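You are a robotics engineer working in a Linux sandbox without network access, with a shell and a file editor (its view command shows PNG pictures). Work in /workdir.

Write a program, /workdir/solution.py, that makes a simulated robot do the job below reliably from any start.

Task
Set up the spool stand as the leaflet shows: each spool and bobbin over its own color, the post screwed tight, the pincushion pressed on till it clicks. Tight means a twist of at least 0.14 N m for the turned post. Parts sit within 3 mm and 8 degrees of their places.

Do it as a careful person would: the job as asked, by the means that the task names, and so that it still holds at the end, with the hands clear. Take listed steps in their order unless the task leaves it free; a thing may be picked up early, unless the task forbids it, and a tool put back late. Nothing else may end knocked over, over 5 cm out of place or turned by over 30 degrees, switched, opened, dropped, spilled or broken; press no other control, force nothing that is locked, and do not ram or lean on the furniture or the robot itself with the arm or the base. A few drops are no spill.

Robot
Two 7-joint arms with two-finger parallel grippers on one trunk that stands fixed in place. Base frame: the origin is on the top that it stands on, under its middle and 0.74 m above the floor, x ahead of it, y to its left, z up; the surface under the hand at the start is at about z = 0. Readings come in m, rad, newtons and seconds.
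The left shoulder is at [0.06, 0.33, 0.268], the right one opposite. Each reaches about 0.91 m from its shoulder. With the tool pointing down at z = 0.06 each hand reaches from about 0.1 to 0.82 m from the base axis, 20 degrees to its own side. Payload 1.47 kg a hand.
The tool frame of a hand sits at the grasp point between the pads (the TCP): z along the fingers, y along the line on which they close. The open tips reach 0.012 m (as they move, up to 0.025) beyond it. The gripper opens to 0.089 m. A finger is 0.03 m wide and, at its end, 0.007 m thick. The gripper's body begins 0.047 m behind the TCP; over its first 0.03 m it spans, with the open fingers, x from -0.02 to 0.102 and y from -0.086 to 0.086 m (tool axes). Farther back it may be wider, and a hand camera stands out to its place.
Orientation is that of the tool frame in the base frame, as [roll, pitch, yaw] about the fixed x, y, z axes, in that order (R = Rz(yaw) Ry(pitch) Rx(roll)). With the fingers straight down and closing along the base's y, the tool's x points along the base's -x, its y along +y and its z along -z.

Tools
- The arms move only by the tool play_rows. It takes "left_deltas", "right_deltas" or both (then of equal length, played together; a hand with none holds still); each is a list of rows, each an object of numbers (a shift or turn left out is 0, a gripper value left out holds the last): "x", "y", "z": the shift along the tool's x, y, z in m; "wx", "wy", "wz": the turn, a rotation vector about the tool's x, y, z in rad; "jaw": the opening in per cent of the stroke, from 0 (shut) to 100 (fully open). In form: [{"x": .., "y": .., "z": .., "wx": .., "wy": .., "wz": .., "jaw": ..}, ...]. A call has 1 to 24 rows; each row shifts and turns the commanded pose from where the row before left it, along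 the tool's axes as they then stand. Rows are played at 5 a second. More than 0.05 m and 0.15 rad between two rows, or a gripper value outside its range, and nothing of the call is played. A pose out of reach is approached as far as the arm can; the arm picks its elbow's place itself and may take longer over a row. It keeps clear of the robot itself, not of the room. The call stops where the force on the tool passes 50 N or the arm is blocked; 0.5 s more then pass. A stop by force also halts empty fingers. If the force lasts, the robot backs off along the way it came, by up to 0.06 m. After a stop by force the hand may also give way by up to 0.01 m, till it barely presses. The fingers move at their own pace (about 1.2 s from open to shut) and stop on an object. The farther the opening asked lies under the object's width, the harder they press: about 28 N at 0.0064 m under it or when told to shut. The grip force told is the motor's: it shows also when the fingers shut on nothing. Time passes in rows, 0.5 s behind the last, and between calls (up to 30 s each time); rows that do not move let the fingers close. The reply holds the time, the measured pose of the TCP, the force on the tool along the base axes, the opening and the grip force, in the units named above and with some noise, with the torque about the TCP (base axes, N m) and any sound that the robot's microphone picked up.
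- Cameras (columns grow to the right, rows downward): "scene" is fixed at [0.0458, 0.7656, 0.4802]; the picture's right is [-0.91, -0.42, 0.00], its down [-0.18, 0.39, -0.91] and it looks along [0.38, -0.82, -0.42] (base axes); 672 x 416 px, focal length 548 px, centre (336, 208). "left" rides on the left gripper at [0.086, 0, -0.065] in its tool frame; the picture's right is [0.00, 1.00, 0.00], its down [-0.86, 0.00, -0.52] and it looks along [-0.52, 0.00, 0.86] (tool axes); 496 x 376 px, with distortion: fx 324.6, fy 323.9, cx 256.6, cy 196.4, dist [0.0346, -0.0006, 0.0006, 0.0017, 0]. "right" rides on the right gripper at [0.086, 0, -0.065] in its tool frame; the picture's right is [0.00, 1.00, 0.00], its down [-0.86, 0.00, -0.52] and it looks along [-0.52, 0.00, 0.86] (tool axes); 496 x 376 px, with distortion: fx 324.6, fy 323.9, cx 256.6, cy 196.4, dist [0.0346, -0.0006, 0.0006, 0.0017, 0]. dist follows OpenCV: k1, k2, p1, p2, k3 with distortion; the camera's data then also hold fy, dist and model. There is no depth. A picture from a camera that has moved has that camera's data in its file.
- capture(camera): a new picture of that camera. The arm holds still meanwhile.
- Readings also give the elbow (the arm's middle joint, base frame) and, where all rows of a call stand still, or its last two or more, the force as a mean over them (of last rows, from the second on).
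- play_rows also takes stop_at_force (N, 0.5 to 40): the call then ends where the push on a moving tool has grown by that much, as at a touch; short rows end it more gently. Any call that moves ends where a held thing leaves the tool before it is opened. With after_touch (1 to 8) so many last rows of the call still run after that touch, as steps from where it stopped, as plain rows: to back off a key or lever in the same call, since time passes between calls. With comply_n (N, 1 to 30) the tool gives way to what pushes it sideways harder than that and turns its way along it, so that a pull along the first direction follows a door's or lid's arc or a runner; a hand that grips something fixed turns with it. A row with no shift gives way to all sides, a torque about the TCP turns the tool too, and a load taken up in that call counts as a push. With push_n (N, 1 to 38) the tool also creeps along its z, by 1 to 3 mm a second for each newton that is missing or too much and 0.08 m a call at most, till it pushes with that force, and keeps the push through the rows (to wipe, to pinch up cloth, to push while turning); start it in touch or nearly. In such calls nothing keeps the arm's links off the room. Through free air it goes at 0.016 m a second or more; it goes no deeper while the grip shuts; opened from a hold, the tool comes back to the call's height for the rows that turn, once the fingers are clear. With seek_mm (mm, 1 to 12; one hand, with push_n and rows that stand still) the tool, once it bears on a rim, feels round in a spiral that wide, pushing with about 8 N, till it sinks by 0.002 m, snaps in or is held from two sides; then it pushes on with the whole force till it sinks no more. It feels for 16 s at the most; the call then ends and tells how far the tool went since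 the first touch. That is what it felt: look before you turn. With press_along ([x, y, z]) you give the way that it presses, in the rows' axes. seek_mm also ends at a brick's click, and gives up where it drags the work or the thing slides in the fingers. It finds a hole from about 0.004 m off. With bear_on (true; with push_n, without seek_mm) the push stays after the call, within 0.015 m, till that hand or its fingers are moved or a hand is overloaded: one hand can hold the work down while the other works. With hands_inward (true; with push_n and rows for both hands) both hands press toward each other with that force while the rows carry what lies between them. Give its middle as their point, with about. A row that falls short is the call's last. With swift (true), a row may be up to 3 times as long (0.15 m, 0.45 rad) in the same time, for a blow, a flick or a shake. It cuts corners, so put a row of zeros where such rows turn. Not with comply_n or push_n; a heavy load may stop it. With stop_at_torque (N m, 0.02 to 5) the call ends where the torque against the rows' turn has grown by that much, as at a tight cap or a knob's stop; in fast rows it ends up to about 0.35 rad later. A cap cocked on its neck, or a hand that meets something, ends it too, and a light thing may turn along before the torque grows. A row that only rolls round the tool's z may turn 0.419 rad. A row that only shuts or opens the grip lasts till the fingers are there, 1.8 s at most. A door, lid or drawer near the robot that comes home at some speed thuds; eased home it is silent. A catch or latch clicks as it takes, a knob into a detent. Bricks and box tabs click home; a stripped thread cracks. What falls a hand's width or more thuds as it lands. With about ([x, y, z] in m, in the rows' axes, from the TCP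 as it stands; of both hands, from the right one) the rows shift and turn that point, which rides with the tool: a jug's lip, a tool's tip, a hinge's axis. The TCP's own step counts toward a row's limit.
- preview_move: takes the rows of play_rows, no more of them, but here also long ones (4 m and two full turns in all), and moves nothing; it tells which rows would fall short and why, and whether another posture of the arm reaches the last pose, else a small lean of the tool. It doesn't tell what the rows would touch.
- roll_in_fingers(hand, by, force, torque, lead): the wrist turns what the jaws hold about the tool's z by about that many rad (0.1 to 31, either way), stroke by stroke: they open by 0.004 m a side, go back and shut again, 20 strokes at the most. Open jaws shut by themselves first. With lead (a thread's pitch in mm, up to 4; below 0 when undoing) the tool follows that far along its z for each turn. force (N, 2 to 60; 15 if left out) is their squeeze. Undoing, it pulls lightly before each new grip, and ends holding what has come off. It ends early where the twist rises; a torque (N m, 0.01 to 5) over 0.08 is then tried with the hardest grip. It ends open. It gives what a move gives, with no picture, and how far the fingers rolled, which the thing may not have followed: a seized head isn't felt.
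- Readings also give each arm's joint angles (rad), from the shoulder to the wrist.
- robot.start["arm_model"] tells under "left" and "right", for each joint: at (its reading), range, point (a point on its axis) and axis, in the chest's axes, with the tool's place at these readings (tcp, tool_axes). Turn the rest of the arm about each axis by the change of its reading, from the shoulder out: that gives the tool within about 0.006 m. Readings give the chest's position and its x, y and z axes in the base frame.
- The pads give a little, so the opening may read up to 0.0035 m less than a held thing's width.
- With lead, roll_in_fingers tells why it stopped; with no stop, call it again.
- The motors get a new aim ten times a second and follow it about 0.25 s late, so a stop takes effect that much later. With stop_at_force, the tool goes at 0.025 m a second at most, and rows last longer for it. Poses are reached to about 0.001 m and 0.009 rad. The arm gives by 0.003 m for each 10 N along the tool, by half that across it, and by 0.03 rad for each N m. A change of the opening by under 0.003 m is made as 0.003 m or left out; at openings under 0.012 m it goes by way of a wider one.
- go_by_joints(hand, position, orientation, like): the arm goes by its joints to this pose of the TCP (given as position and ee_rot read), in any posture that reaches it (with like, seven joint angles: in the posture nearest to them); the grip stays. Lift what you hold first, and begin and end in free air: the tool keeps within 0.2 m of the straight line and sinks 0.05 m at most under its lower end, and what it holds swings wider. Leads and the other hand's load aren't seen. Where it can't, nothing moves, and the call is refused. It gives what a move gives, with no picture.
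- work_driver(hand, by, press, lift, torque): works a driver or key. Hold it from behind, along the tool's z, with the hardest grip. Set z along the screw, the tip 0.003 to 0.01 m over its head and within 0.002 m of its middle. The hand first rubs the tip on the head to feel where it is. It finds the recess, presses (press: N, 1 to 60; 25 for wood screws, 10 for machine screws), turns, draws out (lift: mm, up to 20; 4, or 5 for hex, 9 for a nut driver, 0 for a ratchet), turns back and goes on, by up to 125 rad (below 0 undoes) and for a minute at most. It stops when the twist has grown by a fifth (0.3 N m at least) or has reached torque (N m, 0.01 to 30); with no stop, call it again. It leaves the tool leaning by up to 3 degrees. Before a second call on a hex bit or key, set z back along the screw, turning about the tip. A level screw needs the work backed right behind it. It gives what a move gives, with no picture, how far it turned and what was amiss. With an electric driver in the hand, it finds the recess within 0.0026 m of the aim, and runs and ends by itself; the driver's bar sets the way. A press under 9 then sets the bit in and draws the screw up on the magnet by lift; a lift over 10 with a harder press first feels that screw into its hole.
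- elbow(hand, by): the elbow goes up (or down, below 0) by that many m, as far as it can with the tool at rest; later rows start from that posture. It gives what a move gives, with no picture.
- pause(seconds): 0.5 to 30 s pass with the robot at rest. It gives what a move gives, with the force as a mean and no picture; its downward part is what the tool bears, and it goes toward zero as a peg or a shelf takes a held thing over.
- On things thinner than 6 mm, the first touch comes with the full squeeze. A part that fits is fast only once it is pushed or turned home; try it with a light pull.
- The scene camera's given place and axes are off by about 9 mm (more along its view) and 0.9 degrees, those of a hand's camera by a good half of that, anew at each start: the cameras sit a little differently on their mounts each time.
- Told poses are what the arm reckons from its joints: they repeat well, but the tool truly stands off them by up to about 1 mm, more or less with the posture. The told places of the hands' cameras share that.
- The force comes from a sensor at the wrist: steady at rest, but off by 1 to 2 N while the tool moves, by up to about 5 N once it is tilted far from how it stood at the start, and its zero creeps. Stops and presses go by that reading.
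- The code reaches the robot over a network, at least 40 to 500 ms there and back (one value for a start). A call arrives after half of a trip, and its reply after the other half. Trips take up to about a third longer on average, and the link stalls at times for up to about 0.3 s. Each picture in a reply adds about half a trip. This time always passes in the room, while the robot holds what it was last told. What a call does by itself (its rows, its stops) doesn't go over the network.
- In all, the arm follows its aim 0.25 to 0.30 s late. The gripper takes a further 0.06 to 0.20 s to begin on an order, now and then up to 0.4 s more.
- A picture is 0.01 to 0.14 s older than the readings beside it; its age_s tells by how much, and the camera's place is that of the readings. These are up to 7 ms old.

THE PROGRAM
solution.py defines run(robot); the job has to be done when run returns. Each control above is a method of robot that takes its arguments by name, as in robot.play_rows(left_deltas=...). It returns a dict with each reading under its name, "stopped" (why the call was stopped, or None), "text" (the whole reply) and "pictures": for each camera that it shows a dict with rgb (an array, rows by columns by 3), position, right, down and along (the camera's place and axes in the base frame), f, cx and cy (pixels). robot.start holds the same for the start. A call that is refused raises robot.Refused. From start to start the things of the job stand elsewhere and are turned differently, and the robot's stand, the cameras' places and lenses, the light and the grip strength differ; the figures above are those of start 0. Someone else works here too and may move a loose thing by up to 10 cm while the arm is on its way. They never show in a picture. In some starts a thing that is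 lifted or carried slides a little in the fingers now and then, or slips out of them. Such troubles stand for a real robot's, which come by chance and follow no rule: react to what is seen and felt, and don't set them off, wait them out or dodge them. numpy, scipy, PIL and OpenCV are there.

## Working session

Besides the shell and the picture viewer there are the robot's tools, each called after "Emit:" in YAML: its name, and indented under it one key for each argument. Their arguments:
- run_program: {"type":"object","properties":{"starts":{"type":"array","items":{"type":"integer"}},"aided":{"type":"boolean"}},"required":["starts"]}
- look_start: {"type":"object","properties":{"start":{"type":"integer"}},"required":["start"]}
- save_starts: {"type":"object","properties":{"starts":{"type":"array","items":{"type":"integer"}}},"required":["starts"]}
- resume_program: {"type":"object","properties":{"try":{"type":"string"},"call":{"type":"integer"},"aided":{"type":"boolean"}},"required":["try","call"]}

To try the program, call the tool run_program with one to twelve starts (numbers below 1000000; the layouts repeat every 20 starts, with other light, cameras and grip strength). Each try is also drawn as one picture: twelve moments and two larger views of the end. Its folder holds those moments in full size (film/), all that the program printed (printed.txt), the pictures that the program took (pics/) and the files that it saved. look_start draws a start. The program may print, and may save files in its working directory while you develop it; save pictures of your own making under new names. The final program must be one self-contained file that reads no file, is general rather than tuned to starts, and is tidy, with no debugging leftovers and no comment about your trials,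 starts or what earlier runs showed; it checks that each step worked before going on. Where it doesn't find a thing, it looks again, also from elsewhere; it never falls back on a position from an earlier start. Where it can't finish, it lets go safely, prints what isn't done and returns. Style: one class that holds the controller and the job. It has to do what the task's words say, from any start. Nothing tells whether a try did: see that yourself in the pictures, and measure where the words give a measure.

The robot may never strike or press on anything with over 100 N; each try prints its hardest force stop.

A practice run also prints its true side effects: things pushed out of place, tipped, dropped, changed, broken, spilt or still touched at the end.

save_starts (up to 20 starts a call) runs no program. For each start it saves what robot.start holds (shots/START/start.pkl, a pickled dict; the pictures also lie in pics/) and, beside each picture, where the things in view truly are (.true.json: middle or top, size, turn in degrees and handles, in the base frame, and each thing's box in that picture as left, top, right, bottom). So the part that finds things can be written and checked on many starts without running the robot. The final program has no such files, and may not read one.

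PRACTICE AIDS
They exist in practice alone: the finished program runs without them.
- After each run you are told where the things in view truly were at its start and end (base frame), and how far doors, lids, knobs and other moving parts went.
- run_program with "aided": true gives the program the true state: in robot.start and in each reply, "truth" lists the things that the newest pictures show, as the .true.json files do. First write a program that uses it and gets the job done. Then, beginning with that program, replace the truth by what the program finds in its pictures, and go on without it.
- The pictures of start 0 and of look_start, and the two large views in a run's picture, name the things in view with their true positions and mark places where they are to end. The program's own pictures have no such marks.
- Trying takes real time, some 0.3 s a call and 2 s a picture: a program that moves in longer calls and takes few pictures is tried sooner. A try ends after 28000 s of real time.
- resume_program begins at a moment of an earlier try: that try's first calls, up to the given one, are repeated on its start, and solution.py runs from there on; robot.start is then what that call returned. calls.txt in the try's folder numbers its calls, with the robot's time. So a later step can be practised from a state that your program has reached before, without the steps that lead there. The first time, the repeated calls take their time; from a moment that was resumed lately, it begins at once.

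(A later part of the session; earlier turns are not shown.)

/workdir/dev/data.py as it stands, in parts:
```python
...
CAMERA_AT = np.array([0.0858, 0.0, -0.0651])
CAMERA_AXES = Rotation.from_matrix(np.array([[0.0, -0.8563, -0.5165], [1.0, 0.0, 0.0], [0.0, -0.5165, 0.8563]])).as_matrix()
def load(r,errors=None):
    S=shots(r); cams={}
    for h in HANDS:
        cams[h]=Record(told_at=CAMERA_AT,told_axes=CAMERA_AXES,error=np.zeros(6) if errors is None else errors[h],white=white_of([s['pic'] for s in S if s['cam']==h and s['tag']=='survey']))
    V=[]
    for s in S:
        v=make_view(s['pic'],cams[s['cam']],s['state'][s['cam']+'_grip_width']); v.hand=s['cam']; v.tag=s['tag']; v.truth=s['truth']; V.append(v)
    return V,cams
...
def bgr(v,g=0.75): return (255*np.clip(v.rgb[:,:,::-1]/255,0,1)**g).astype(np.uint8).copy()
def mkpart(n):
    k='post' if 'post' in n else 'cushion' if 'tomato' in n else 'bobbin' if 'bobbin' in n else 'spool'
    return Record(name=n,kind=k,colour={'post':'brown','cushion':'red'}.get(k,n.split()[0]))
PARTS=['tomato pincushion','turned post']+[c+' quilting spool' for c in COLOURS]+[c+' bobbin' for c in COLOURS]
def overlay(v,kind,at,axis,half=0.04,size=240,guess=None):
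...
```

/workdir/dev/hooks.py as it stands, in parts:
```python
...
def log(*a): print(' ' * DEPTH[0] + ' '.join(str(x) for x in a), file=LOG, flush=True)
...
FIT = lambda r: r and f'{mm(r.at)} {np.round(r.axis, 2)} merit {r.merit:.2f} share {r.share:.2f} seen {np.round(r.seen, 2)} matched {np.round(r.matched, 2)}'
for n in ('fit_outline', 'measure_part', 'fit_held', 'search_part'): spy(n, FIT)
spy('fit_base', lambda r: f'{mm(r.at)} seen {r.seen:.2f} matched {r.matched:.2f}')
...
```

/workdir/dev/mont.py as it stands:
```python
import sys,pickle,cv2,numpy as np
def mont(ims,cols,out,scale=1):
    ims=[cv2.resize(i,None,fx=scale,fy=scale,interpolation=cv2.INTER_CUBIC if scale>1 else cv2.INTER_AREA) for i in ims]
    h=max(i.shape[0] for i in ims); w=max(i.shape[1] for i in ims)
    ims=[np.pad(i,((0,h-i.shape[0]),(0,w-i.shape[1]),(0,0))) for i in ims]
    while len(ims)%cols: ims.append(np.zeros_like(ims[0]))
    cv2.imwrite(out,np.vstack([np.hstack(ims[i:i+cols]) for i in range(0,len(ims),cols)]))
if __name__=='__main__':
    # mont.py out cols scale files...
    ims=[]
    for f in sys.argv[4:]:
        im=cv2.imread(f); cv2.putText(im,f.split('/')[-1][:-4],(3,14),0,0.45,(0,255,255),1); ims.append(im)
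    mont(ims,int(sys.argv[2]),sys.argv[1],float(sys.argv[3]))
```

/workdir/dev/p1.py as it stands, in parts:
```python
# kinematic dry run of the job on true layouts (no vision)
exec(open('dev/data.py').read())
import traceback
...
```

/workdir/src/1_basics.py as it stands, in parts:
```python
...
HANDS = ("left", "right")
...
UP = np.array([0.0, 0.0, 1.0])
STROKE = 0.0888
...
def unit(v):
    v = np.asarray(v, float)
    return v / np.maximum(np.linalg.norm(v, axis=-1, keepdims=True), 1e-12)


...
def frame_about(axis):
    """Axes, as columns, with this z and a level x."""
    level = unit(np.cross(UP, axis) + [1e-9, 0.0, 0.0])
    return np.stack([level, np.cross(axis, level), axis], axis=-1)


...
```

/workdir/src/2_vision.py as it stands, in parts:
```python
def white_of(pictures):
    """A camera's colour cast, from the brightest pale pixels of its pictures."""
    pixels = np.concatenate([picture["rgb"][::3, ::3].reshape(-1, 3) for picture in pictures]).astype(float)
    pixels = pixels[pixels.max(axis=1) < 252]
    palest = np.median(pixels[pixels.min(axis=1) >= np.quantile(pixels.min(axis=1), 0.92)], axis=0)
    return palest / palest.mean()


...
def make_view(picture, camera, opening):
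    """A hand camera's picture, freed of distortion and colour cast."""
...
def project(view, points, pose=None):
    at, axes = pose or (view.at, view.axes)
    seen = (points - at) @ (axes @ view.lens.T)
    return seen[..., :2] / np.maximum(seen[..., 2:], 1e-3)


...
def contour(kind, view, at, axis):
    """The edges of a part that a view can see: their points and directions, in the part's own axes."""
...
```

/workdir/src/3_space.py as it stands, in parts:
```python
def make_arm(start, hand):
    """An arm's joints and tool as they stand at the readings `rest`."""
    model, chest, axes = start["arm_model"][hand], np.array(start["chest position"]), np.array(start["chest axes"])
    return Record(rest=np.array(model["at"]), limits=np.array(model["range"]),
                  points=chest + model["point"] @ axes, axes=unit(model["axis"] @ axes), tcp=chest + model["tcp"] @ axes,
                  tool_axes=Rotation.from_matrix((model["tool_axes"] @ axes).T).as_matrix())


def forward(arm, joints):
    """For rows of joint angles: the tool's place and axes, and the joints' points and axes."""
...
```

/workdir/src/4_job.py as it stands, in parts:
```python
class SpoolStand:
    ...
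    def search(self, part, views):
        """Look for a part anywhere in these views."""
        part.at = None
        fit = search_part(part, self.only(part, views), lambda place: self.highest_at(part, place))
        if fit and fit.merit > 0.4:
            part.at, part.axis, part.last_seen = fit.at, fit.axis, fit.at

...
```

```bash
cd /workdir && grep capture runs/011_start0/log.txt | head -4; cat runs/011_start0/pics/004_left.json; ls runs/011_start0/pics | tail -2; cat > dev/g1.py <<'E'
exec(open('dev/data.py').read())
import re
seen=set(); S0=pickle.load(open('shots/0/start.pkl','rb')); arms={h:make_arm(S0,h) for h in HANDS}
for r in sorted(glob.glob('runs/011_*')):
    Q={}; W={}
    for l in open(r+'/log.txt'):
        m=re.search(r'#(\d+) t\d+ (\w+) (\w) .* w([\d.]+) .*q\[([^\]]*)\]',l); ref='REFUSED' in l
        if not m and not ref: continue
        if ref: k=eval(l[l.index('{'):]); h=k['hand']; q1=np.array(k['like']); n=l.split()[0]
        else: h={'l':'left','r':'right'}[m.group(3)]; q1=np.array(m.group(5).split(),float); n=m.group(1)
        if (ref or m.group(2)=='go_b') and h in Q:
            q0=Q[h]; held=W[h]<31 or 50<W[h]<52.5
            s=np.linspace(0,1,41)[:,None]; P,A,_,_=forward(arms[h],q0+s*(q1-q0))
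            dev=np.linalg.norm(P-P[0]-s*(P[-1]-P[0]),axis=1).max(); sink=min(P[0,2],P[-1,2])-P[:,2].min()
            up0=A[0].T@UP; tilt=np.degrees(np.arccos(np.clip((A@up0)[:,2],-1,1))); lean=np.degrees(np.arccos(-A[:,2,2]))
            key=(r,tuple(np.round(q0,0)),tuple(np.round(q1,0)))
            if (ref or held and tilt.max()>20 or tilt.max()-tilt[-1]>25) and key not in seen:
                seen.add(key); print(r[-2:],n,'REF' if ref else 'ok ','held' if held else '    ','dev %.2f sink %.2f z %.2f %.2f tilt max %3.0f end %3.0f lean %2.0f %2.0f %2.0f'%(dev,sink,P[0,2],P[-1,2],tilt.max(),tilt[-1],lean[0],lean.max(),lean[-1]),np.round(q1-q0,1))
        if not ref: Q[h]=q1; W[h]=float(m.group(4))
E
python dev/g1.py
```

```text
 #3 capture left
 #5 capture left
 #7 capture left
 #10 capture right
{"position": [0.3336, 0.3272, 0.3546], "right": [0.9655, -0.2604, -0.0012], "down": [-0.2244, -0.8345, 0.5033], "along": [-0.1321, -0.4856, -0.8642], "f": 324.6, "cx": 256.6, "cy": 196.4, "fy": 323.9, "dist": [0.0346, -0.0006, 0.0006, 0.0017, 0], "model": "radial", "age_s": 0.114}725_right.json
725_right.png
t0 51 ok  held dev 0.04 sink 0.02 z 0.13 0.13 tilt max  94 end  94 lean 26 68 68 [-0.5  0.3  0.  -0.1  0.9  0.3 -2.6]
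t0 113 ok  held dev 0.02 sink 0.00 z 0.12 0.17 tilt max  90 end  90 lean 60 60 30 [ 0.1 -0.4 -0.1  0.1  0.3 -0.7  4. ]
t0 183 ok  held dev 0.01 sink 0.00 z 0.10 0.16 tilt max  90 end  90 lean 52 52 38 [ 0.2 -0.3  0.2  0.  -0.  -0.2  3.6]
t0 #320 REF held dev 0.12 sink 0.01 z 0.12 0.37 tilt max  23 end  23 lean 60 60 38 [-0.2 -0.4  0.1 -1.  -0.8  1.7 -0.4]
t0 #322 REF held dev 0.05 sink 0.03 z 0.15 0.16 tilt max  34 end  34 lean 61 61 31 [-0.1 -0.1  0.  -0.5 -0.6  1.2 -0.1]
t0 587 ok  held dev 0.02 sink 0.00 z 0.12 0.15 tilt max  34 end  34 lean 41 41  7 [ 0.6 -0.4  0.1  0.4 -0.1 -0.6 -0.1]
21 54 ok  held dev 0.06 sink 0.00 z 0.10 0.20 tilt max  89 end  89 lean 59 59 30 [ 0.7 -0.2  0.1 -0.3 -1.2  0.2  2.3]
21 #105 REF held dev 0.02 sink 0.00 z 0.14 0.11 tilt max 109 end 109 lean 42 67 67 [-0.5  0.5  0.1 -0.4 -0.3  0.7 -3.6]
21 #188 REF held dev 0.02 sink 0.00 z 0.14 0.11 tilt max 110 end 109 lean 65 65 45 [ 0.   0.1 -0.1 -0.3 -0.7  0.2  3. ]
21 #217 REF held dev 0.08 sink 0.03 z 0.14 0.16 tilt max  90 end  90 lean 37 52 52 [ 0.6  0.2  0.1 -0.2 -1.5 -0.   1.7]
21 219 ok  held dev 0.02 sink 0.00 z 0.17 0.11 tilt max  90 end  90 lean 38 53 53 [-0.2  0.1  0.1  0.2  0.7 -0.3 -3.1]
21 359 ok  held dev 0.02 sink 0.01 z 0.12 0.13 tilt max  59 end  52 lean 45 45  7 [ 0.4 -0.3  0.   0.2 -0.6 -0.4  3.5]
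24 #55 REF held dev 0.01 sink 0.00 z 0.22 0.12 tilt max  89 end  85 lean 56 56 30 [-0.2 -0.   0.1  0.2  0.2 -0.5 -3.6]
24 #57 REF held dev 0.01 sink 0.00 z 0.24 0.12 tilt max  89 end  84 lean 56 56 30 [-0.2  0.   0.1  0.2  0.2 -0.5 -3.5]
24 #99 REF held dev 0.01 sink 0.00 z 0.21 0.12 tilt max  90 end  85 lean 56 56 30 [-0.2 -0.   0.1  0.2  0.2 -0.5 -3.6]
24 144 ok  held dev 0.03 sink 0.02 z 0.13 0.14 tilt max  85 end  85 lean 23 67 67 [ 0.5  0.2 -0.1  0.  -0.8  0.4  3.2]
24 263 ok  held dev 0.03 sink 0.00 z 0.12 0.16 tilt max  92 end  91 lean 60 60 31 [-0.2  0.7  0.3 -1.3  0.7  0.2 -2.9]
```

```bash
cd /workdir && cat > dev/lg.py <<'E'
exec(open('dev/data.py').read())
import re,json
from PIL import Image
def vec(s): return np.array(s.split(),float)
class Run:
    def __init__(s,r):
        s.r=r; s.lines=open(r+'/log.txt').read().split('\n'); files=sorted(f for f in glob.glob(r+'/pics/*.png') if not os.path.basename(f).startswith('000'))
        files.sort(key=lambda f:int(os.path.basename(f).split('_')[0]))
        s.caps={}; W={h:STROKE for h in HANDS}; s.err={}; s.holds=[]; cal=None; held=None
        for i,l in enumerate(s.lines):
            m=re.search(r'#(\d+) t\d+ (\w+) (\w) .* w([\d.]+) F',l)
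            if m: W[{'l':'left','r':'right'}[m.group(3)]]=float(m.group(4))/1e3
            m=re.search(r'#(\d+) capture (\w+)',l)
            if m: last=int(m.group(1)); s.caps[last]=(files[len(s.caps)],m.group(2),W[m.group(2)])
            m=re.search(r'> calibrate (\w+)',l)
            if m: cal=m.group(1)
            if cal and l.strip().startswith('base None'): s.err[cal]=vec(l[l.rindex('[')+1:-1])/1e3; cal=None
            m=re.search(r'held \[([^\]]*)\] \[([^\]]*)\] (.*) at \[([^\]]*)\].*ERR \[([^\]]*)\] true tilt (\d+) \(#(\d+)',l)
            if m and 'fit_held' not in l:
                new=Record(at=vec(m.group(1))/1e3,axis=unit(vec(m.group(2))),name=m.group(3),true=(vec(m.group(4))-vec(m.group(5)))/1e3,tilt=int(m.group(6)),n=last,fresh=int(m.group(7))==last)
                if 'fit_held' in s.lines[i-1]: new.prior=held; s.holds.append(new)
                else: held=new
        s.cams={h:Record(told_at=CAMERA_AT,told_axes=CAMERA_AXES,error=s.err.get(h,np.zeros(6)),white=white_of([s.pic(n) for n in [n for n in s.caps if s.caps[n][1]==h][:3]])) for h in HANDS}
    def pic(s,n):
        f=s.caps[n][0]; p={k:np.array(v) if isinstance(v,list) else v for k,v in json.load(open(f[:-4]+'.json')).items()}; p['rgb']=np.array(Image.open(f).convert('RGB')); return p
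    def view(s,n): return make_view(s.pic(n),s.cams[s.caps[n][1]],s.caps[n][2])
def part_named(n): return mkpart({'pincushion':'tomato pincushion'}.get(n,n))
def draw(v,kind,poses):
    im=bgr(v,0.6); im=(im*(0.7+0.3*v.clear[...,None])).astype(np.uint8)
    for (a,b),col in zip(poses,((255,0,255),(0,255,0),(255,255,0))):
        p,_=contour(kind,v,a,b)
        for u in project(v,a+p@frame_about(b).T): cv2.circle(im,tuple(np.round(u).astype(int).tolist()),0,col,-1)
    return im
E
cat > dev/h1.py <<'E'
exec(open('dev/lg.py').read())
ims=[]
for r,ns in (('runs/011_start0',(53,77,115,185)),('runs/011_start24',(178,146)),('runs/011_start21',(56,79,267))):
    R=Run(r)
    for h in R.holds:
        if h.n in ns:
            v=R.view(h.n); w=lambda x:(v.tool_at+v.tool_axes@x.at,v.tool_axes@x.axis)
            ims.append(draw(v,part_named(h.name).kind,[w(h),w(h.prior)]))
mont(ims,3,'v/a.png',1)
E
python dev/h1.py
```

```text
(no output)
```

View /workdir/v/a.png

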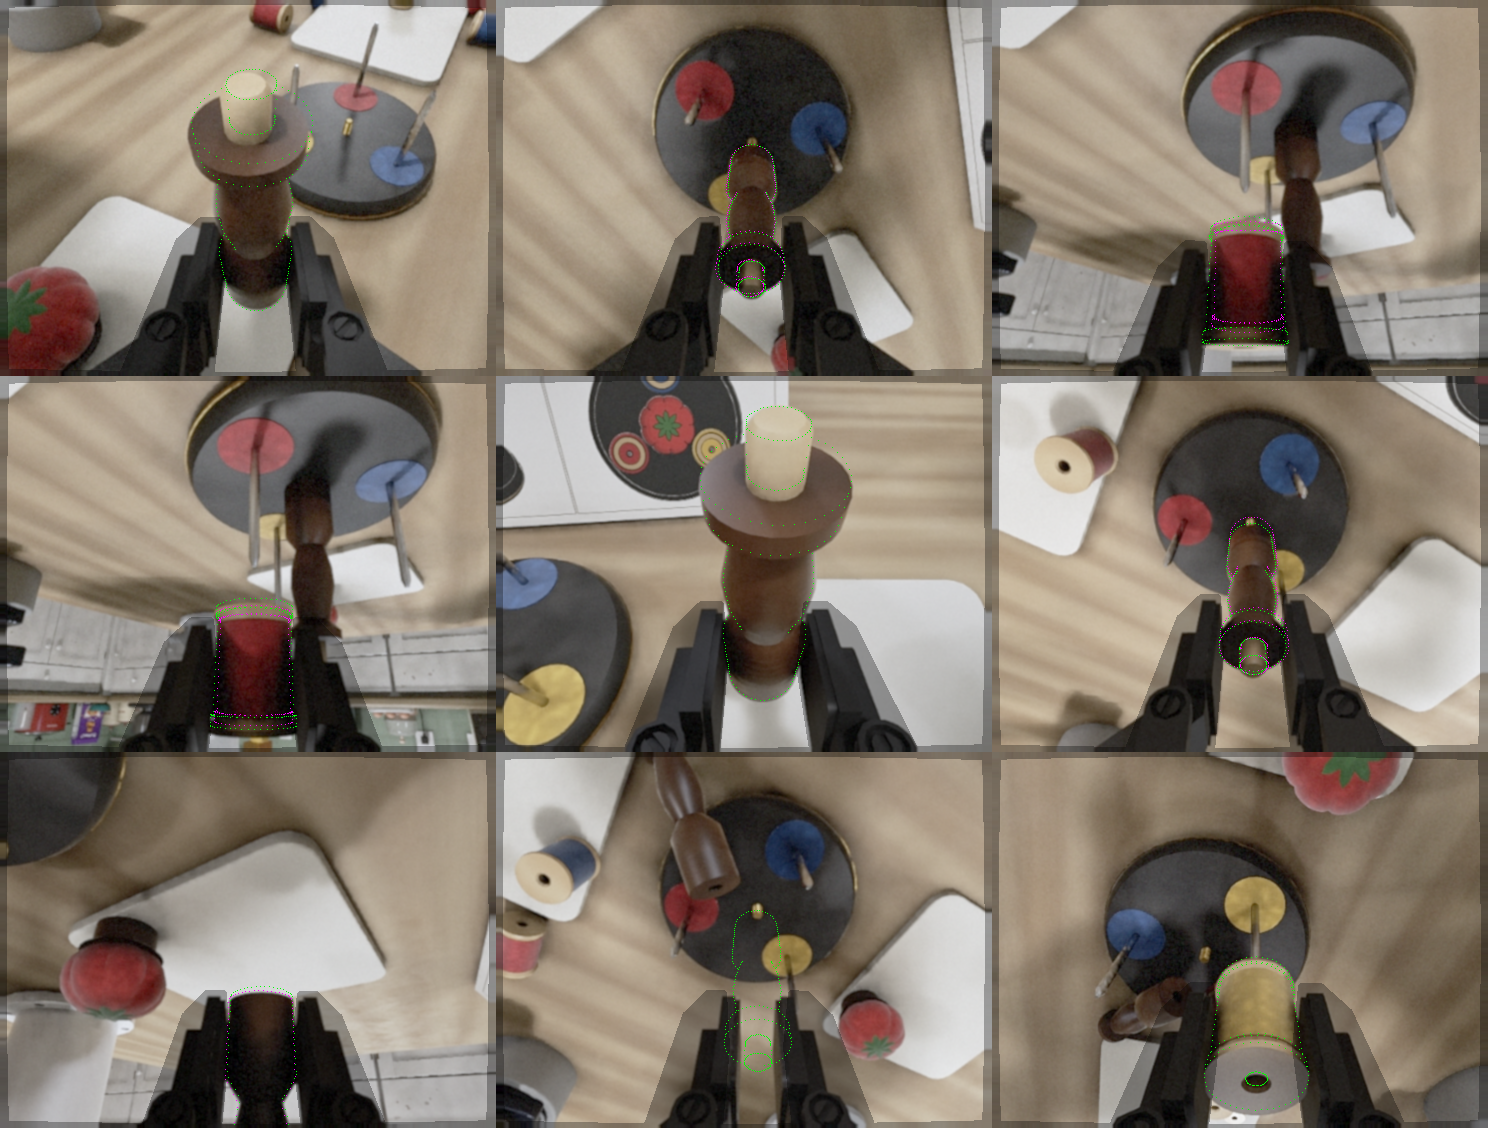

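```bash
cd /workdir && cat > dev/h2.py <<'E'
exec(open('dev/lg.py').read())
for r in sorted(glob.glob(sys.argv[1])):
    R=Run(r)
    for h in R.holds:
        v=R.view(h.n); w=lambda x:(v.tool_at+v.tool_axes@x.at,v.tool_axes@x.axis)
        a,b=w(h.prior); print(r[-2:],h.n,h.name.ljust(14),'prior err',np.round((a-h.true)*1e3,1),'tilt %.0f true %d'%(np.degrees(np.arccos(min(1,abs(b[2])))),min(h.tilt,180-h.tilt)),h.fresh)
E
python dev/h2.py 'runs/011_*'; grep -B6 -A14 "#79 capture" runs/011_start21/log.txt | cut -c1-260; grep -B12 -A3 "slipped" runs/011_start21/log.txt | tail -16 | cut -c1-300
```

```text
t0 53 post           prior err [ 1.1 -0.3  0.2] tilt 0 true 1 True
t0 77 post           prior err [ 0.9 -0.4 -0.9] tilt 0 true 0 True
t0 115 red spool      prior err [-0.2 -0.8 -1.7] tilt 0 true 0 True
t0 185 red spool      prior err [-0.1 -1.7 -2.7] tilt 0 true 1 True
t0 222 red spool      prior err [ 0.2 -1.8 -1.3] tilt 0 true 2 True
t0 246 yellow spool   prior err [-0.9 -1.6 -1.8] tilt 0 true 0 True
t0 288 yellow spool   prior err [ 1.3 -0.5  0.8] tilt 0 true 0 True
t0 589 red bobbin     prior err [-0.6 -1.6 -2.9] tilt 0 true 2 True
t0 617 yellow bobbin  prior err [ 0.6 -0.6 -0. ] tilt 0 true 0 True
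t0 642 pincushion     prior err [ 0.4 -1.6 -1.4] tilt 0 true 0 True
21 56 post           prior err [-0.5 -0.3 -1.9] tilt 0 true 2 True
21 79 post           prior err [-41.7 -68.3  63.6] tilt 0 true 54 True
21 221 red spool      prior err [-1.9 -0.2 -1.9] tilt 0 true 1 True
21 243 red spool      prior err [-1.   0.7 -1.9] tilt 0 true 0 True
21 267 yellow spool   prior err [-0.5  0.9 -1.9] tilt 0 true 0 True
21 289 blue spool     prior err [-0.7  0.8 -2.1] tilt 0 true 0 True
21 313 red bobbin     prior err [-0.1  0.5  0.6] tilt 0 true 0 True
21 335 yellow bobbin  prior err [-0.4  0.5 -2.5] tilt 0 true 0 True
21 361 blue bobbin    prior err [-0.5  1.6 -1.1] tilt 38 true 38 True
21 407 blue bobbin    prior err [-1.1  1.1 -2.3] tilt 0 true 0 True
24 146 post           prior err [ 0.2  0.3 -1.3] tilt 0 true 0 True
24 153 post           prior err [-0.3  0.5 33.4] tilt 0 true 1 True
24 178 post           prior err [ 0.   1.1 -1.8] tilt 0 true 0 True
24 214 red spool      prior err [ 0.6  1.4 -1.5] tilt 0 true 1 True
24 237 yellow spool   prior err [ 0.3  0.3 -1.8] tilt 0 true 0 True
24 265 blue spool     prior err [ 0.1  1.  -2.4] tilt 0 true 0 True
24 291 red bobbin     prior err [ 0.3  0.7 -1.8] tilt 0 true 0 True
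24 328 yellow bobbin  prior err [-0.2 -0.5 -2.3] tilt 0 true 0 True
24 361 yellow bobbin  prior err [-0.1  1.4 -0.4] tilt 0 true 0 True
24 391 blue bobbin    prior err [ 0.3  0.8 -2.3] tilt 0 true 0 True
  #75 t176 play r 1  p[ 331.1 -254.   110.2] w25.5 F[ 0.3 -0.4  0.7] q[ 0.28 -0.47 -0.01  2.85 -0.01  0.76  0.07]   
  held [ 0.3  0.  54. ] [ 0.  0. -1.] post at [ 331.4 -254.2   56.2] tilt 0 az 79 | ERR [-0.6 -0.2 -1.8] true tilt 0 (#71)
 #76 t177 play r 4  p[ 331.5 -254.4  174.6] w25.5 F[ 0.1 -0.2 -0.1] q[ 0.28 -0.61 -0.    2.74 -0.01  1.01  0.07]   
 > mount right post
  #77 t179 go_b r   p[ 289.  -108.9  179. ] w25.5 F[ 0.2 -0.5  0. ] q[ 0.74 -0.46  0.03  2.63  0.02  0.98  0.23]   
  #78 t180 play r 2  p[ 289.4 -108.9  154.4] w25.2 F[ 0.2 -0.2  0.7] q[ 0.73 -0.42  0.03  2.67  0.02  0.89  0.23]   
  #79 capture right
  > check_hold
   fit_held [ 4.7  0.  35. ] [ 0.54  0.   -0.84] merit 0.01 share -0.79 seen [0.81] matched [0.21]
   held [ 0.3  0.  54. ] [ 0.  0. -1.] post at [ 289.6 -108.8  100.4] tilt 0 az 41 | ERR [-41.4 -67.8  63.4] true tilt 126 (#79)
  > check_base
   fit_base [ 289.4 -110.8    0.2] seen 0.85 matched 0.85
   base True [ 289.4 -110.8    0.2] 120.11 [-0.6 -0.8]
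  #80 t181 play r 1  p[ 289.3 -109.   154.4] w0.0 F[ 0.2 -0.2  0.5] q[ 0.73 -0.42  0.03  2.67  0.02  0.89  0.23] stopped in row 1 (right hand): the held thing left the tool; the commanded pose is now the measured one  
  !! mount RuntimeError('it has slipped out of the fingers')
 > recover
 #81 t184 play r 1  p[ 289.3 -109.   154.3] w88.7 F[ 0.1 -0.3  0.5] q[ 0.73 -0.42  0.03  2.67  0.02  0.89  0.23]   
 #82 t187 go_b r   p[ 329.8 -499.8  360.1] w88.7 F[ 0.1 -0.1  0.1] q[-0.4  -0.54 -0.12  2.15 -0.06  1.52  0.03]   
 #83 t189 go_b l   p[457.6 161.5 324.3] w88.7 F[-0.3  0.3 -0.5] q[ 0.48 -0.16 -0.04  1.93 -0.07  1.37 -1.11]   
 #84 t191 go_b l   p[ 240.6 -189.9  225.4] w88.7 F[-0.4  0.   0.4] q[ 1.15  0.29  0.11  1.68 -0.05  1.19 -0.82]   
 #85 capture left
  #376 t821 play l 2  p[361.3 245.2  92.7] w32.6 F[-0.4  0.2 -0.3] q[ 0.28 -0.29 -0.    2.77 -0.    0.66  0.99]   
  #377 capture left
  fit_outline [358.7 243.6   5.5] [ 0.04 -0.01  1.  ] merit 0.94 share 0.59 seen [1. 1. 1.] matched [0.91 0.87 0.86]
  #378 t823 play l 1  p[360.6 245.5  82.6] w32.6 F[-0.2  0.3 -0.2] q[ 0.28 -0.26 -0.    2.79 -0.    0.62  0.99]   
  #379 t828 play l 24 {'stop_at_force': 4.0} p[360.8 245.4  35.1] w32.6 F[0.2 0.2 0. ] q[ 0.27 -0.08  0.    2.81 -0.01  0.41  0.99]   
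  #380 t830 play l 4 {'stop_at_force': 4.0} p[361.3 245.2  26.7] w32.6 F[ 0.1  0.2 -0.1] q[ 0.27 -0.05  0.    2.81 -0.01  0.38  0.99]   
  #381 t831 play l 1  p[361.4 245.2  26.8] w20.1 F[0.1 0.4 0.2] q[ 0.27 -0.05  0.    2.81 -0.01  0.38  0.99]   
  held [-2.9 -0.  21.1] [ 0.  0. -1.] blue bobbin at [359.2 243.4   5.7] tilt 0 az -81 | ERR [-0.8  0.4 -0.3] true tilt 0 (#377)
 #382 t833 play l 4  p[360.9 245.6  92.1] w20.1 F[-0.1  0.3 -0.1] q[ 0.27 -0.29  0.    2.78 -0.    0.65  0.99]   
 > mount left blue bobbin
  #383 t834 play l 2  p[361.5 245.5 117. ] w20.1 F[ 0.2  0.3 -0.3] q[ 0.27 -0.36  0.01  2.75  0.    0.75  0.99]   
  #384 t836 go_b l   p[364.5 -43.7 134.9] w0.0 F[-4.5 -2.8 -0.6] q[ 0.8   0.17  0.09  2.12 -0.03  0.87  0.19] stopped (left hand): the held thing left the tool; the commanded pose is now the measured one  POSTURE OFF
  !! mount RuntimeError('it has slipped out of the fingers')
 > recover
 #385 t838 play l 1  p[373.5 -35.1 135.4] w88.4 F[0.1 0.3 0. ] q[ 0.79  0.16  0.08  2.12 -0.03  0.87  0.19]   
 #386 t840 go_b l   p[459.7 -44.  224.9] w88.4 F[-0.2  0.3 -0.1] q[ 0.76  0.28 -0.01  1.7   0.02  1.19  0.73]   
```

```bash
cd /workdir && grep -n "\*\* spool stand" runs/011_*/log.txt | cut -c1-200; g(){ sed -n "/#$2 /,/#$3 /p" runs/011_start$1/log.txt | grep -v " go_b " | sed 's/ q\[[^]]*\]//; s/; the commanded pose is now the measured one//; s/the force on the tool changed by as much as was asked/touch/' | cut -c1-190; echo; }; g 0 246 268;  g 24 291 312; g 24 328 345
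```

```text
runs/011_start0/log.txt:451:   ** spool stand base moved [0.361, -0.016, 0.041] (#246) -> [0.357, -0.017, 0.041] tilt 0
  #246 capture left
  > check_hold
   fit_held [-0.4 -0.6 22.9] [-0.14  0.   -0.99] merit 0.48 share 0.84 seen [0.79] matched [0.45]
   held [-0.4 -0.6 22.9] [-0.137  0.    -0.991] yellow spool at [325.9 -47.3 121.1] tilt 0 az 56 | ERR [-0.1 -1.3  0.1] true tilt 0 (#246)
  > check_base
   fit_base [359.7 -17.8   0.3] seen 0.78 matched 0.90
   base True [359.7 -17.8   0.3] 100.80 [-1.3 -1.8]
  #247 t614 play l 1  p[322.5 -50.5 144.4] w30.4 F[ 0.9 -0.4  0.1]   
  > thread_on left yellow spool
   #248 t618 play l 24 {'stop_at_force': 3.0} p[322.9 -50.4 114.8] w30.4 F[ 1.6  0.3 -0.5] stopped in row 16 (left hand): touch; the commanded pose now lies on the row's line, as far along a
   #249 t619 play l 24 {'stop_at_force': 3.0} p[322.9 -50.4 107.9] w30.4 F[ 1.6  0.3 -0.4] stopped in row 6 (left hand): touch; the commanded pose now lies on the row's line, as far along as
   #250 t621 play l 24 {'stop_at_force': 3.0} p[323.2 -50.8 102.8] w30.4 F[ 2.8  1.1 -0.2] stopped in row 5 (left hand): touch; the commanded pose now lies on the row's line, as far along as
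   #251 t646 play l 3 {'push_n': 5, 'seek_mm': 5, 'press_along': [0.14, 0.0, 0.99]} p[316.6 -47.2  62.3] w30.0 F[0.  0.2 7.8]  ['the left tool went since the first touch: [-0.0065, 0.0033, -
  > release left
   #252 t647 play l 1  p[316.7 -47.   62.3] w54.0 F[ 1.1 -0.5  0.2]   
   #253 t649 play l 4  p[316.2 -46.   72.6] w54.0 F[ 0.8 -0.4 -0.1]   
   #254 t650 play l 3  p[316.  -46.1 122.8] w54.0 F[ 0.9 -0.4 -0.1]   
  > confirm left yellow spool
   #255 capture left
   ** spool stand base moved [0.361, -0.016, 0.041] (#246) -> [0.357, -0.017, 0.041] tilt 0
   ** yellow quilting spool moved [0.326, -0.046, 0.121] (#246) -> [0.319, -0.043, 0.04] tilt 0
   ** turned post moved [0.361, -0.016, 0.068] (#246) -> [0.357, -0.017, 0.068] tilt 0
   > sits yellow spool
    fit_outline [324.9 -47.8  40.5] [-0.  0.  1.] merit 0.22 share 0.30 seen [0.84] matched [0.22]
    False
   #256 t651 play l 2  p[316.4 -46.7 148.2] w54.0 F[ 1.  -0.7  0.4]   
   #257 t653 play l 1  p[316.4 -46.7 148.1] w88.8 F[ 0.9 -0.5  0.1]   
   #259 capture left
   > sits yellow spool
    fit_outline [324.8 -47.8  40.9] [-0. -0.  1.] merit 0.24 share 0.17 seen [0.84 1.  ] matched [0.26 0.22]
    False
   #261 t661 play l 3  p[350.2 -33.6 135.8] w88.8 F[ 0.  -0.4 -0.3]   
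   #262 capture left
   > sits yellow spool
    fit_outline [324.9 -47.8  40.9] [-0. -0.  1.] merit 0.21 share 0.15 seen [0.84 1.   0.18] matched [0.22 0.22 0.  ]
    False
   #263 t663 play l 2  p[350.2 -33.7 161.1] w88.8 F[ 0.  -0.6 -0.1]   
   #265 t666 play l 2  p[331.4 -76.2 136. ] w88.8 F[ 0.9 -0.5  0.2]   
   #266 capture left
   !! confirm RuntimeError("it isn't on its seat")
 > recover
 > measure right yellow spool

  #291 capture left
  > check_hold
   fit_held [-0.1  0.8 20.9] [ 0.02 -0.   -1.  ] merit 0.78 share 0.91 seen [0.71] matched [0.89]
   held [-0.1  0.8 20.9] [ 0.016 -0.    -1.   ] red bobbin at [331.4  38.8 108.4] tilt 1 az -34 | ERR [-0.6 -0.2  0.4] true tilt 0 (#291)
  > check_base
   fit_base [351.2   1.1  -0.1] seen 0.33 matched 0.51
   base True [354.   -1.   -0.5] 118.54 [ 3. -1.]
  #292 t826 play l 1  p[331.8  40.2 127.2] w20.0 F[ 0.4 -0.1  0.3]   
  > thread_on left red bobbin
   #293 t829 play l 21 {'stop_at_force': 3.0} p[332.8  39.5 107.1] w20.0 F[ 0.  -0.1  0.6] stopped in row 12 (left hand): touch; the commanded pose now lies on the row's line, as far along a
   #294 t831 play l 11 {'stop_at_force': 3.0} p[332.9  39.4 107.1] w20.0 F[0.1 0.  0.7] stopped in row 2 (left hand): touch; the commanded pose now lies on the row's line, as far along as th
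   #295 t839 play l 3 {'push_n': 5, 'seek_mm': 5, 'press_along': [-0.01, 0.0, 1.0]} p[328.2  40.8  87.1] w20.0 F[ 0.3 -0.1  0.6] stopped in row 3 (left hand): it sank and bears again, or is 
  > release left
   #296 t841 play l 1  p[328.2  40.8  87.1] w44.0 F[ 0.4 -0.1  0.3]   
   #297 t842 play l 3  p[327.9  40.7 102.4] w44.0 F[ 0.2 -0.2  0. ]   
   #298 t844 play l 3  p[327.7  41.  152.1] w44.0 F[ 0.1 -0.2  0.2]   
  > confirm left red bobbin
   #299 capture left
   ** red bobbin moved [0.332, 0.039, 0.108] (#291) -> [0.328, 0.04, 0.067] tilt 0
   > sits red bobbin
    fit_outline [332.   38.7  64.4] [0. 0. 1.] merit 0.34 share 0.83 seen [0.81] matched [0.26]
    False
   #300 t847 play l 1  p[327.7  40.9 151.8] w88.8 F[ 0.2 -0.2  0. ]   
   #302 capture left
   > sits red bobbin
    fit_outline [332.1  39.4  65.6] [0. 0. 1.] merit 0.30 share 0.65 seen [0.8  0.93] matched [0.2  0.17]
    False
   #304 capture left
   > sits red bobbin
    fit_outline [331.5  39.7  66.3] [0. 0. 1.] merit 0.33 share 0.68 seen [0.86 0.97 0.79] matched [0.19 0.18 0.22]
    False
   #306 capture left
   !! confirm RuntimeError("it isn't on its seat")
 > recover
 > measure left red bobbin
  #308 capture left
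  #310 capture left
  measure_part [328.9  41.1  65.9] [-0.  0.  1.] merit 0.85 share 0.74 seen [1. 1.] matched [0.82 0.75]
  red bobbin at [328.9  41.1  65.9] tilt 0 az 135 | ERR [ 0.9  1.1 -1.1] true tilt 0 (#310)
> install yellow bobbin
 > measure left yellow bobbin
  #312 capture left

  #328 capture left
  > check_hold
   fit_held [ 0.1  0.8 19.6] [ 0.05  0.   -1.  ] merit 0.75 share 1.00 seen [0.64] matched [0.86]
   held [ 0.1  0.8 19.6] [ 0.046  0.    -0.999] yellow bobbin at [329.3 -40.3 108.8] tilt 3 az -104 | ERR [-0.7 -0.3  0.8] true tilt 0 (#328)
  > check_base
   fit_base [352.1   0.8  -0.2] seen 0.26 matched 0.95
   base True [352.1   0.8  -0.2] 119.84 [1.1 0.8]
  #329 t906 play l 1  p[330.1 -38.8 126. ] w19.6 F[ 0.3 -0.1  0.2]   
  > thread_on left yellow bobbin
   #330 t910 play l 21 {'stop_at_force': 3.0} p[329.5 -38.8  95.5] w19.6 F[-0.4 -0.7 -0.1] stopped in row 17 (left hand): touch; the commanded pose now lies on the row's line, as far along a
   #331 t912 play l 6 {'stop_at_force': 3.0} p[329.5 -39.1  90.6] w19.6 F[-1.7 -1.7 -0.7] stopped in row 5 (left hand): touch; the commanded pose now lies on the row's line, as far along as 
   #332 t914 play l 3 {'stop_at_force': 3.0} p[329.4 -39.1  90.2] w19.6 F[-1.9 -1.5 -0.3] stopped in row 3 (left hand): touch; the commanded pose now lies on the row's line, as far along as 
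   #333 t932 play l 3 {'push_n': 5, 'seek_mm': 5, 'press_along': [-0.05, 0.0, 1.0]} p[324.4 -38.8  87. ] w19.6 F[-1.  -0.8  6.3]  ['the left tool went since the first touch: [-0.005, 0.0001,
  > release left
   #334 t934 play l 1  p[324.5 -38.6  86.9] w44.0 F[ 0.6 -0.1  0.2]   
   #335 t935 play l 3  p[324.4 -38.2  99. ] w44.0 F[ 0.3 -0.1  0. ]   
   #336 t937 play l 3  p[324.4 -37.8 149.2] w44.0 F[0.5 0.  0.1]   
  > confirm left yellow bobbin
   #337 capture left
   ** yellow quilting spool moved [0.329, -0.04, 0.04] (#328) -> [0.326, -0.04, 0.04] tilt 0
   ** yellow bobbin moved [0.33, -0.04, 0.108] (#328) -> [0.325, -0.039, 0.067] tilt 0
   ** blue quilting spool moved [0.398, 0.001, 0.04] (#328) -> [0.396, -0.002, 0.04] tilt 180
   > sits yellow bobbin
    fit_outline [328.9 -39.   66.8] [0. 0. 1.] merit 0.26 share 0.74 seen [0.76] matched [0.18]
    False
   #338 t940 play l 1  p[324.4 -37.9 148.9] w88.3 F[ 0.6 -0.1  0.2]   
   #340 t944 play l 2  p[357.6 -45.5 161.3] w88.3 F[ 0.7 -0.2  0.1]   
   #341 capture left
   > sits yellow bobbin
    fit_outline [329.1 -38.4  64.5] [ 0. -0.  1.] merit 0.33 share 0.70 seen [0.75 0.8 ] matched [0.14 0.28]
    False
   #343 capture left
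   > sits yellow bobbin
    fit_outline [328.8 -38.5  65.4] [ 0. -0.  1.] merit 0.29 share 0.71 seen [0.77 0.83 0.66] matched [0.14 0.14 0.16]
    False
   #345 capture left
```

```bash
cd /workdir && grep -B4 "fell short')" runs/011_*/log.txt | cut -c14-230; g(){ sed -n "/$2/,/$3/p" runs/011_start$1/log.txt | grep -v " go_b \| play " | cut -c1-190; echo; }; g 24 "install pincushion" "recover"; sed -n '/#85 capture/,/#103 /p' runs/011_start21/log.txt | grep -v " go_b \| play " | cut -c1-190
```

```text
t0/log.txt-   #647 t1448 play l 8 {'push_n': 24, 'press_along': [0.02, 0.01, 1.0]} p[356.4 -19.1 146.3] w50.8 F[-6.6  7.6 23.8] q[ 0.9   0.08 -0.03  2.2  -0.01  0.89  0.09]  ['heard: snap'] 
t0/log.txt-  > release left
t0/log.txt-   #648 t1450 play l 1  p[355.7 -18.4 146.5] w74.4 F[ 0.6 -1.2  0.3] q[ 0.89  0.07 -0.02  2.2  -0.    0.88  0.08]   
t0/log.txt-   #649 t1451 play l 3  p[356.  -18.8 149.7] w74.4 F[ 0.8 -1.3  0.2] q[ 0.89  0.07 -0.02  2.19 -0.01  0.9   0.09]   
t0/log.txt:   !! release RuntimeError('the arm fell short')

t24/log.txt-  #76 t208 play l 1  p[330.  459.9 359.7] w38.8 F[-0.2 -0.3 -0.1] q[-0.35 -0.6  -0.06  2.2  -0.04  1.54  1.17]   
t24/log.txt-  #77 t210 go_b l   p[463.3 248.4 315.2] w38.8 F[0.2 0.2 0.1] q[ 0.5  -0.03 -0.04  1.86 -0.43  1.62  1.83]   
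t24/log.txt-  #78 t213 go_b l   p[ 351.4 -109.6  253.4] w38.8 F[-0.1  0.3  0. ] q[ 1.5   0.53 -0.16  1.52 -0.83  1.71  2.5 ]   
t24/log.txt-  #79 t217 play l 8  p[ 350.3 -110.1  165.6] w38.8 F[-0.2  0.6  0. ] q[ 0.78  0.83  0.85  1.53 -1.29  2.    2.82]  ['left hand out of reach, approached as far as the arm can: row 5 (row 5: the arm would me
t24/log.txt:  !! grip RuntimeError('the arm fell short')

t24/log.txt-  #120 t320 play r 1  p[ 332.  -112.9  230.6] w39.6 F[ 0.2  0.1 -0.2] q[ 0.73 -0.4  -0.01  2.43 -0.09  1.13 -1.34]   
t24/log.txt-  #121 t323 go_b r   p[327.3 105.5 119.8] w39.6 F[-0.2  0.2  1.2] q[-0.1   0.28  1.19  2.49  0.77 -0.07 -1.65]   
t24/log.txt-  #122 t325 go_b r   p[ 352.1 -109.3  301.1] w39.6 F[0.2 0.2 0.6] q[-0.9   0.96  2.39  2.53  1.79 -1.27 -2.1 ]   
t24/log.txt-  #123 t329 play r 11  p[ 351.2 -109.   144.5] w39.6 F[ 0.2 -0.3  1. ] q[-1.45  0.39  2.51  3.    1.11 -0.59 -1.18]  ["right hand out of reach, approached as far as the arm can: row 9 (row 9: the arm would
t24/log.txt:  !! grip RuntimeError('the arm fell short')
> install pincushion
 > measure right pincushion
  #403 capture right
  #405 capture right
  measure_part [ 328.  -360.9   23.7] [-0.  0. -1.] merit 0.65 share 0.75 seen [1. 1.] matched [0.63 0.49]
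  pincushion at [ 328.  -360.9   23.7] tilt 180 az 91 | ERR [ 1.   0.1 -0.3] true tilt 180 (#405)
 > plan pincushion
  right cost 1.5+0.2 lean 52->32 open 64 hold [-1.2  0.   9.8] [-0.79 -0.    0.61] drop 0 rest [ 368.  -336.    26.2] 95
 > grip right pincushion
  #409 capture right
  fit_outline [ 328.  -360.7   23.6] [ 0.    0.01 -1.  ] merit 0.53 share 0.30 seen [1. 1. 1.] matched [0.65 0.49 0.42]
  !! grip RuntimeError('it has been moved')
 > recover

 #85 capture left
 ** turned post moved [0.331, -0.041, 0.037] (#79) -> [0.33, -0.045, 0.025] tilt 109
 #87 capture left
 > search post
  search_part [328.5 -44.1  24.1] [ 0.48  0.81 -0.34] merit 0.71 share 0.19 seen [1.  0.9] matched [0.77 0.77]
  post at [328.5 -44.1  24.1] tilt 110 az 59 | ERR [-1.5  0.9 -0.9] true tilt 109 (#87)
 > measure left post
  #89 capture left
  #91 capture left
  measure_part [325.6 -43.6  19.1] [ 0.58  0.79 -0.17] merit 0.47 share 0.16 seen [1. 1.] matched [0.59 0.41]
  post at [325.6 -43.6  19.1] tilt 100 az 54 | ERR [-4.4  1.4 -5.9] true tilt 109 (#91)
 > plan post
  NONE
 > recover
 > measure left post
  #93 capture left
  #95 capture left
  measure_part [329.3 -44.3  24.5] [ 0.48  0.81 -0.33] merit 0.66 share 0.28 seen [1. 1.] matched [0.66 0.72]
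  post at [329.3 -44.3  24.5] tilt 109 az 59 | ERR [-0.7  0.7 -0.5] true tilt 109 (#95)
 > plan post
  left cost 3.7+0.4 lean 42->68 open 39 hold [28.6  0.   8.7] [ 0.92  0.   -0.38] drop 0 rest [332.   48.   57.5] 0
 > grip left post
  #98 capture left
  fit_outline [329.  -44.1  24.3] [ 0.49  0.81 -0.33] merit 0.65 share 0.34 seen [1.   1.   0.46] matched [0.67 0.68 0.53]
  held [29.2 -0.   7.2] [ 0.924  0.    -0.383] post at [329.2 -44.2  24.3] tilt 109 az 59 | ERR [-0.8  0.8 -0.7] true tilt 109 (#98)
```

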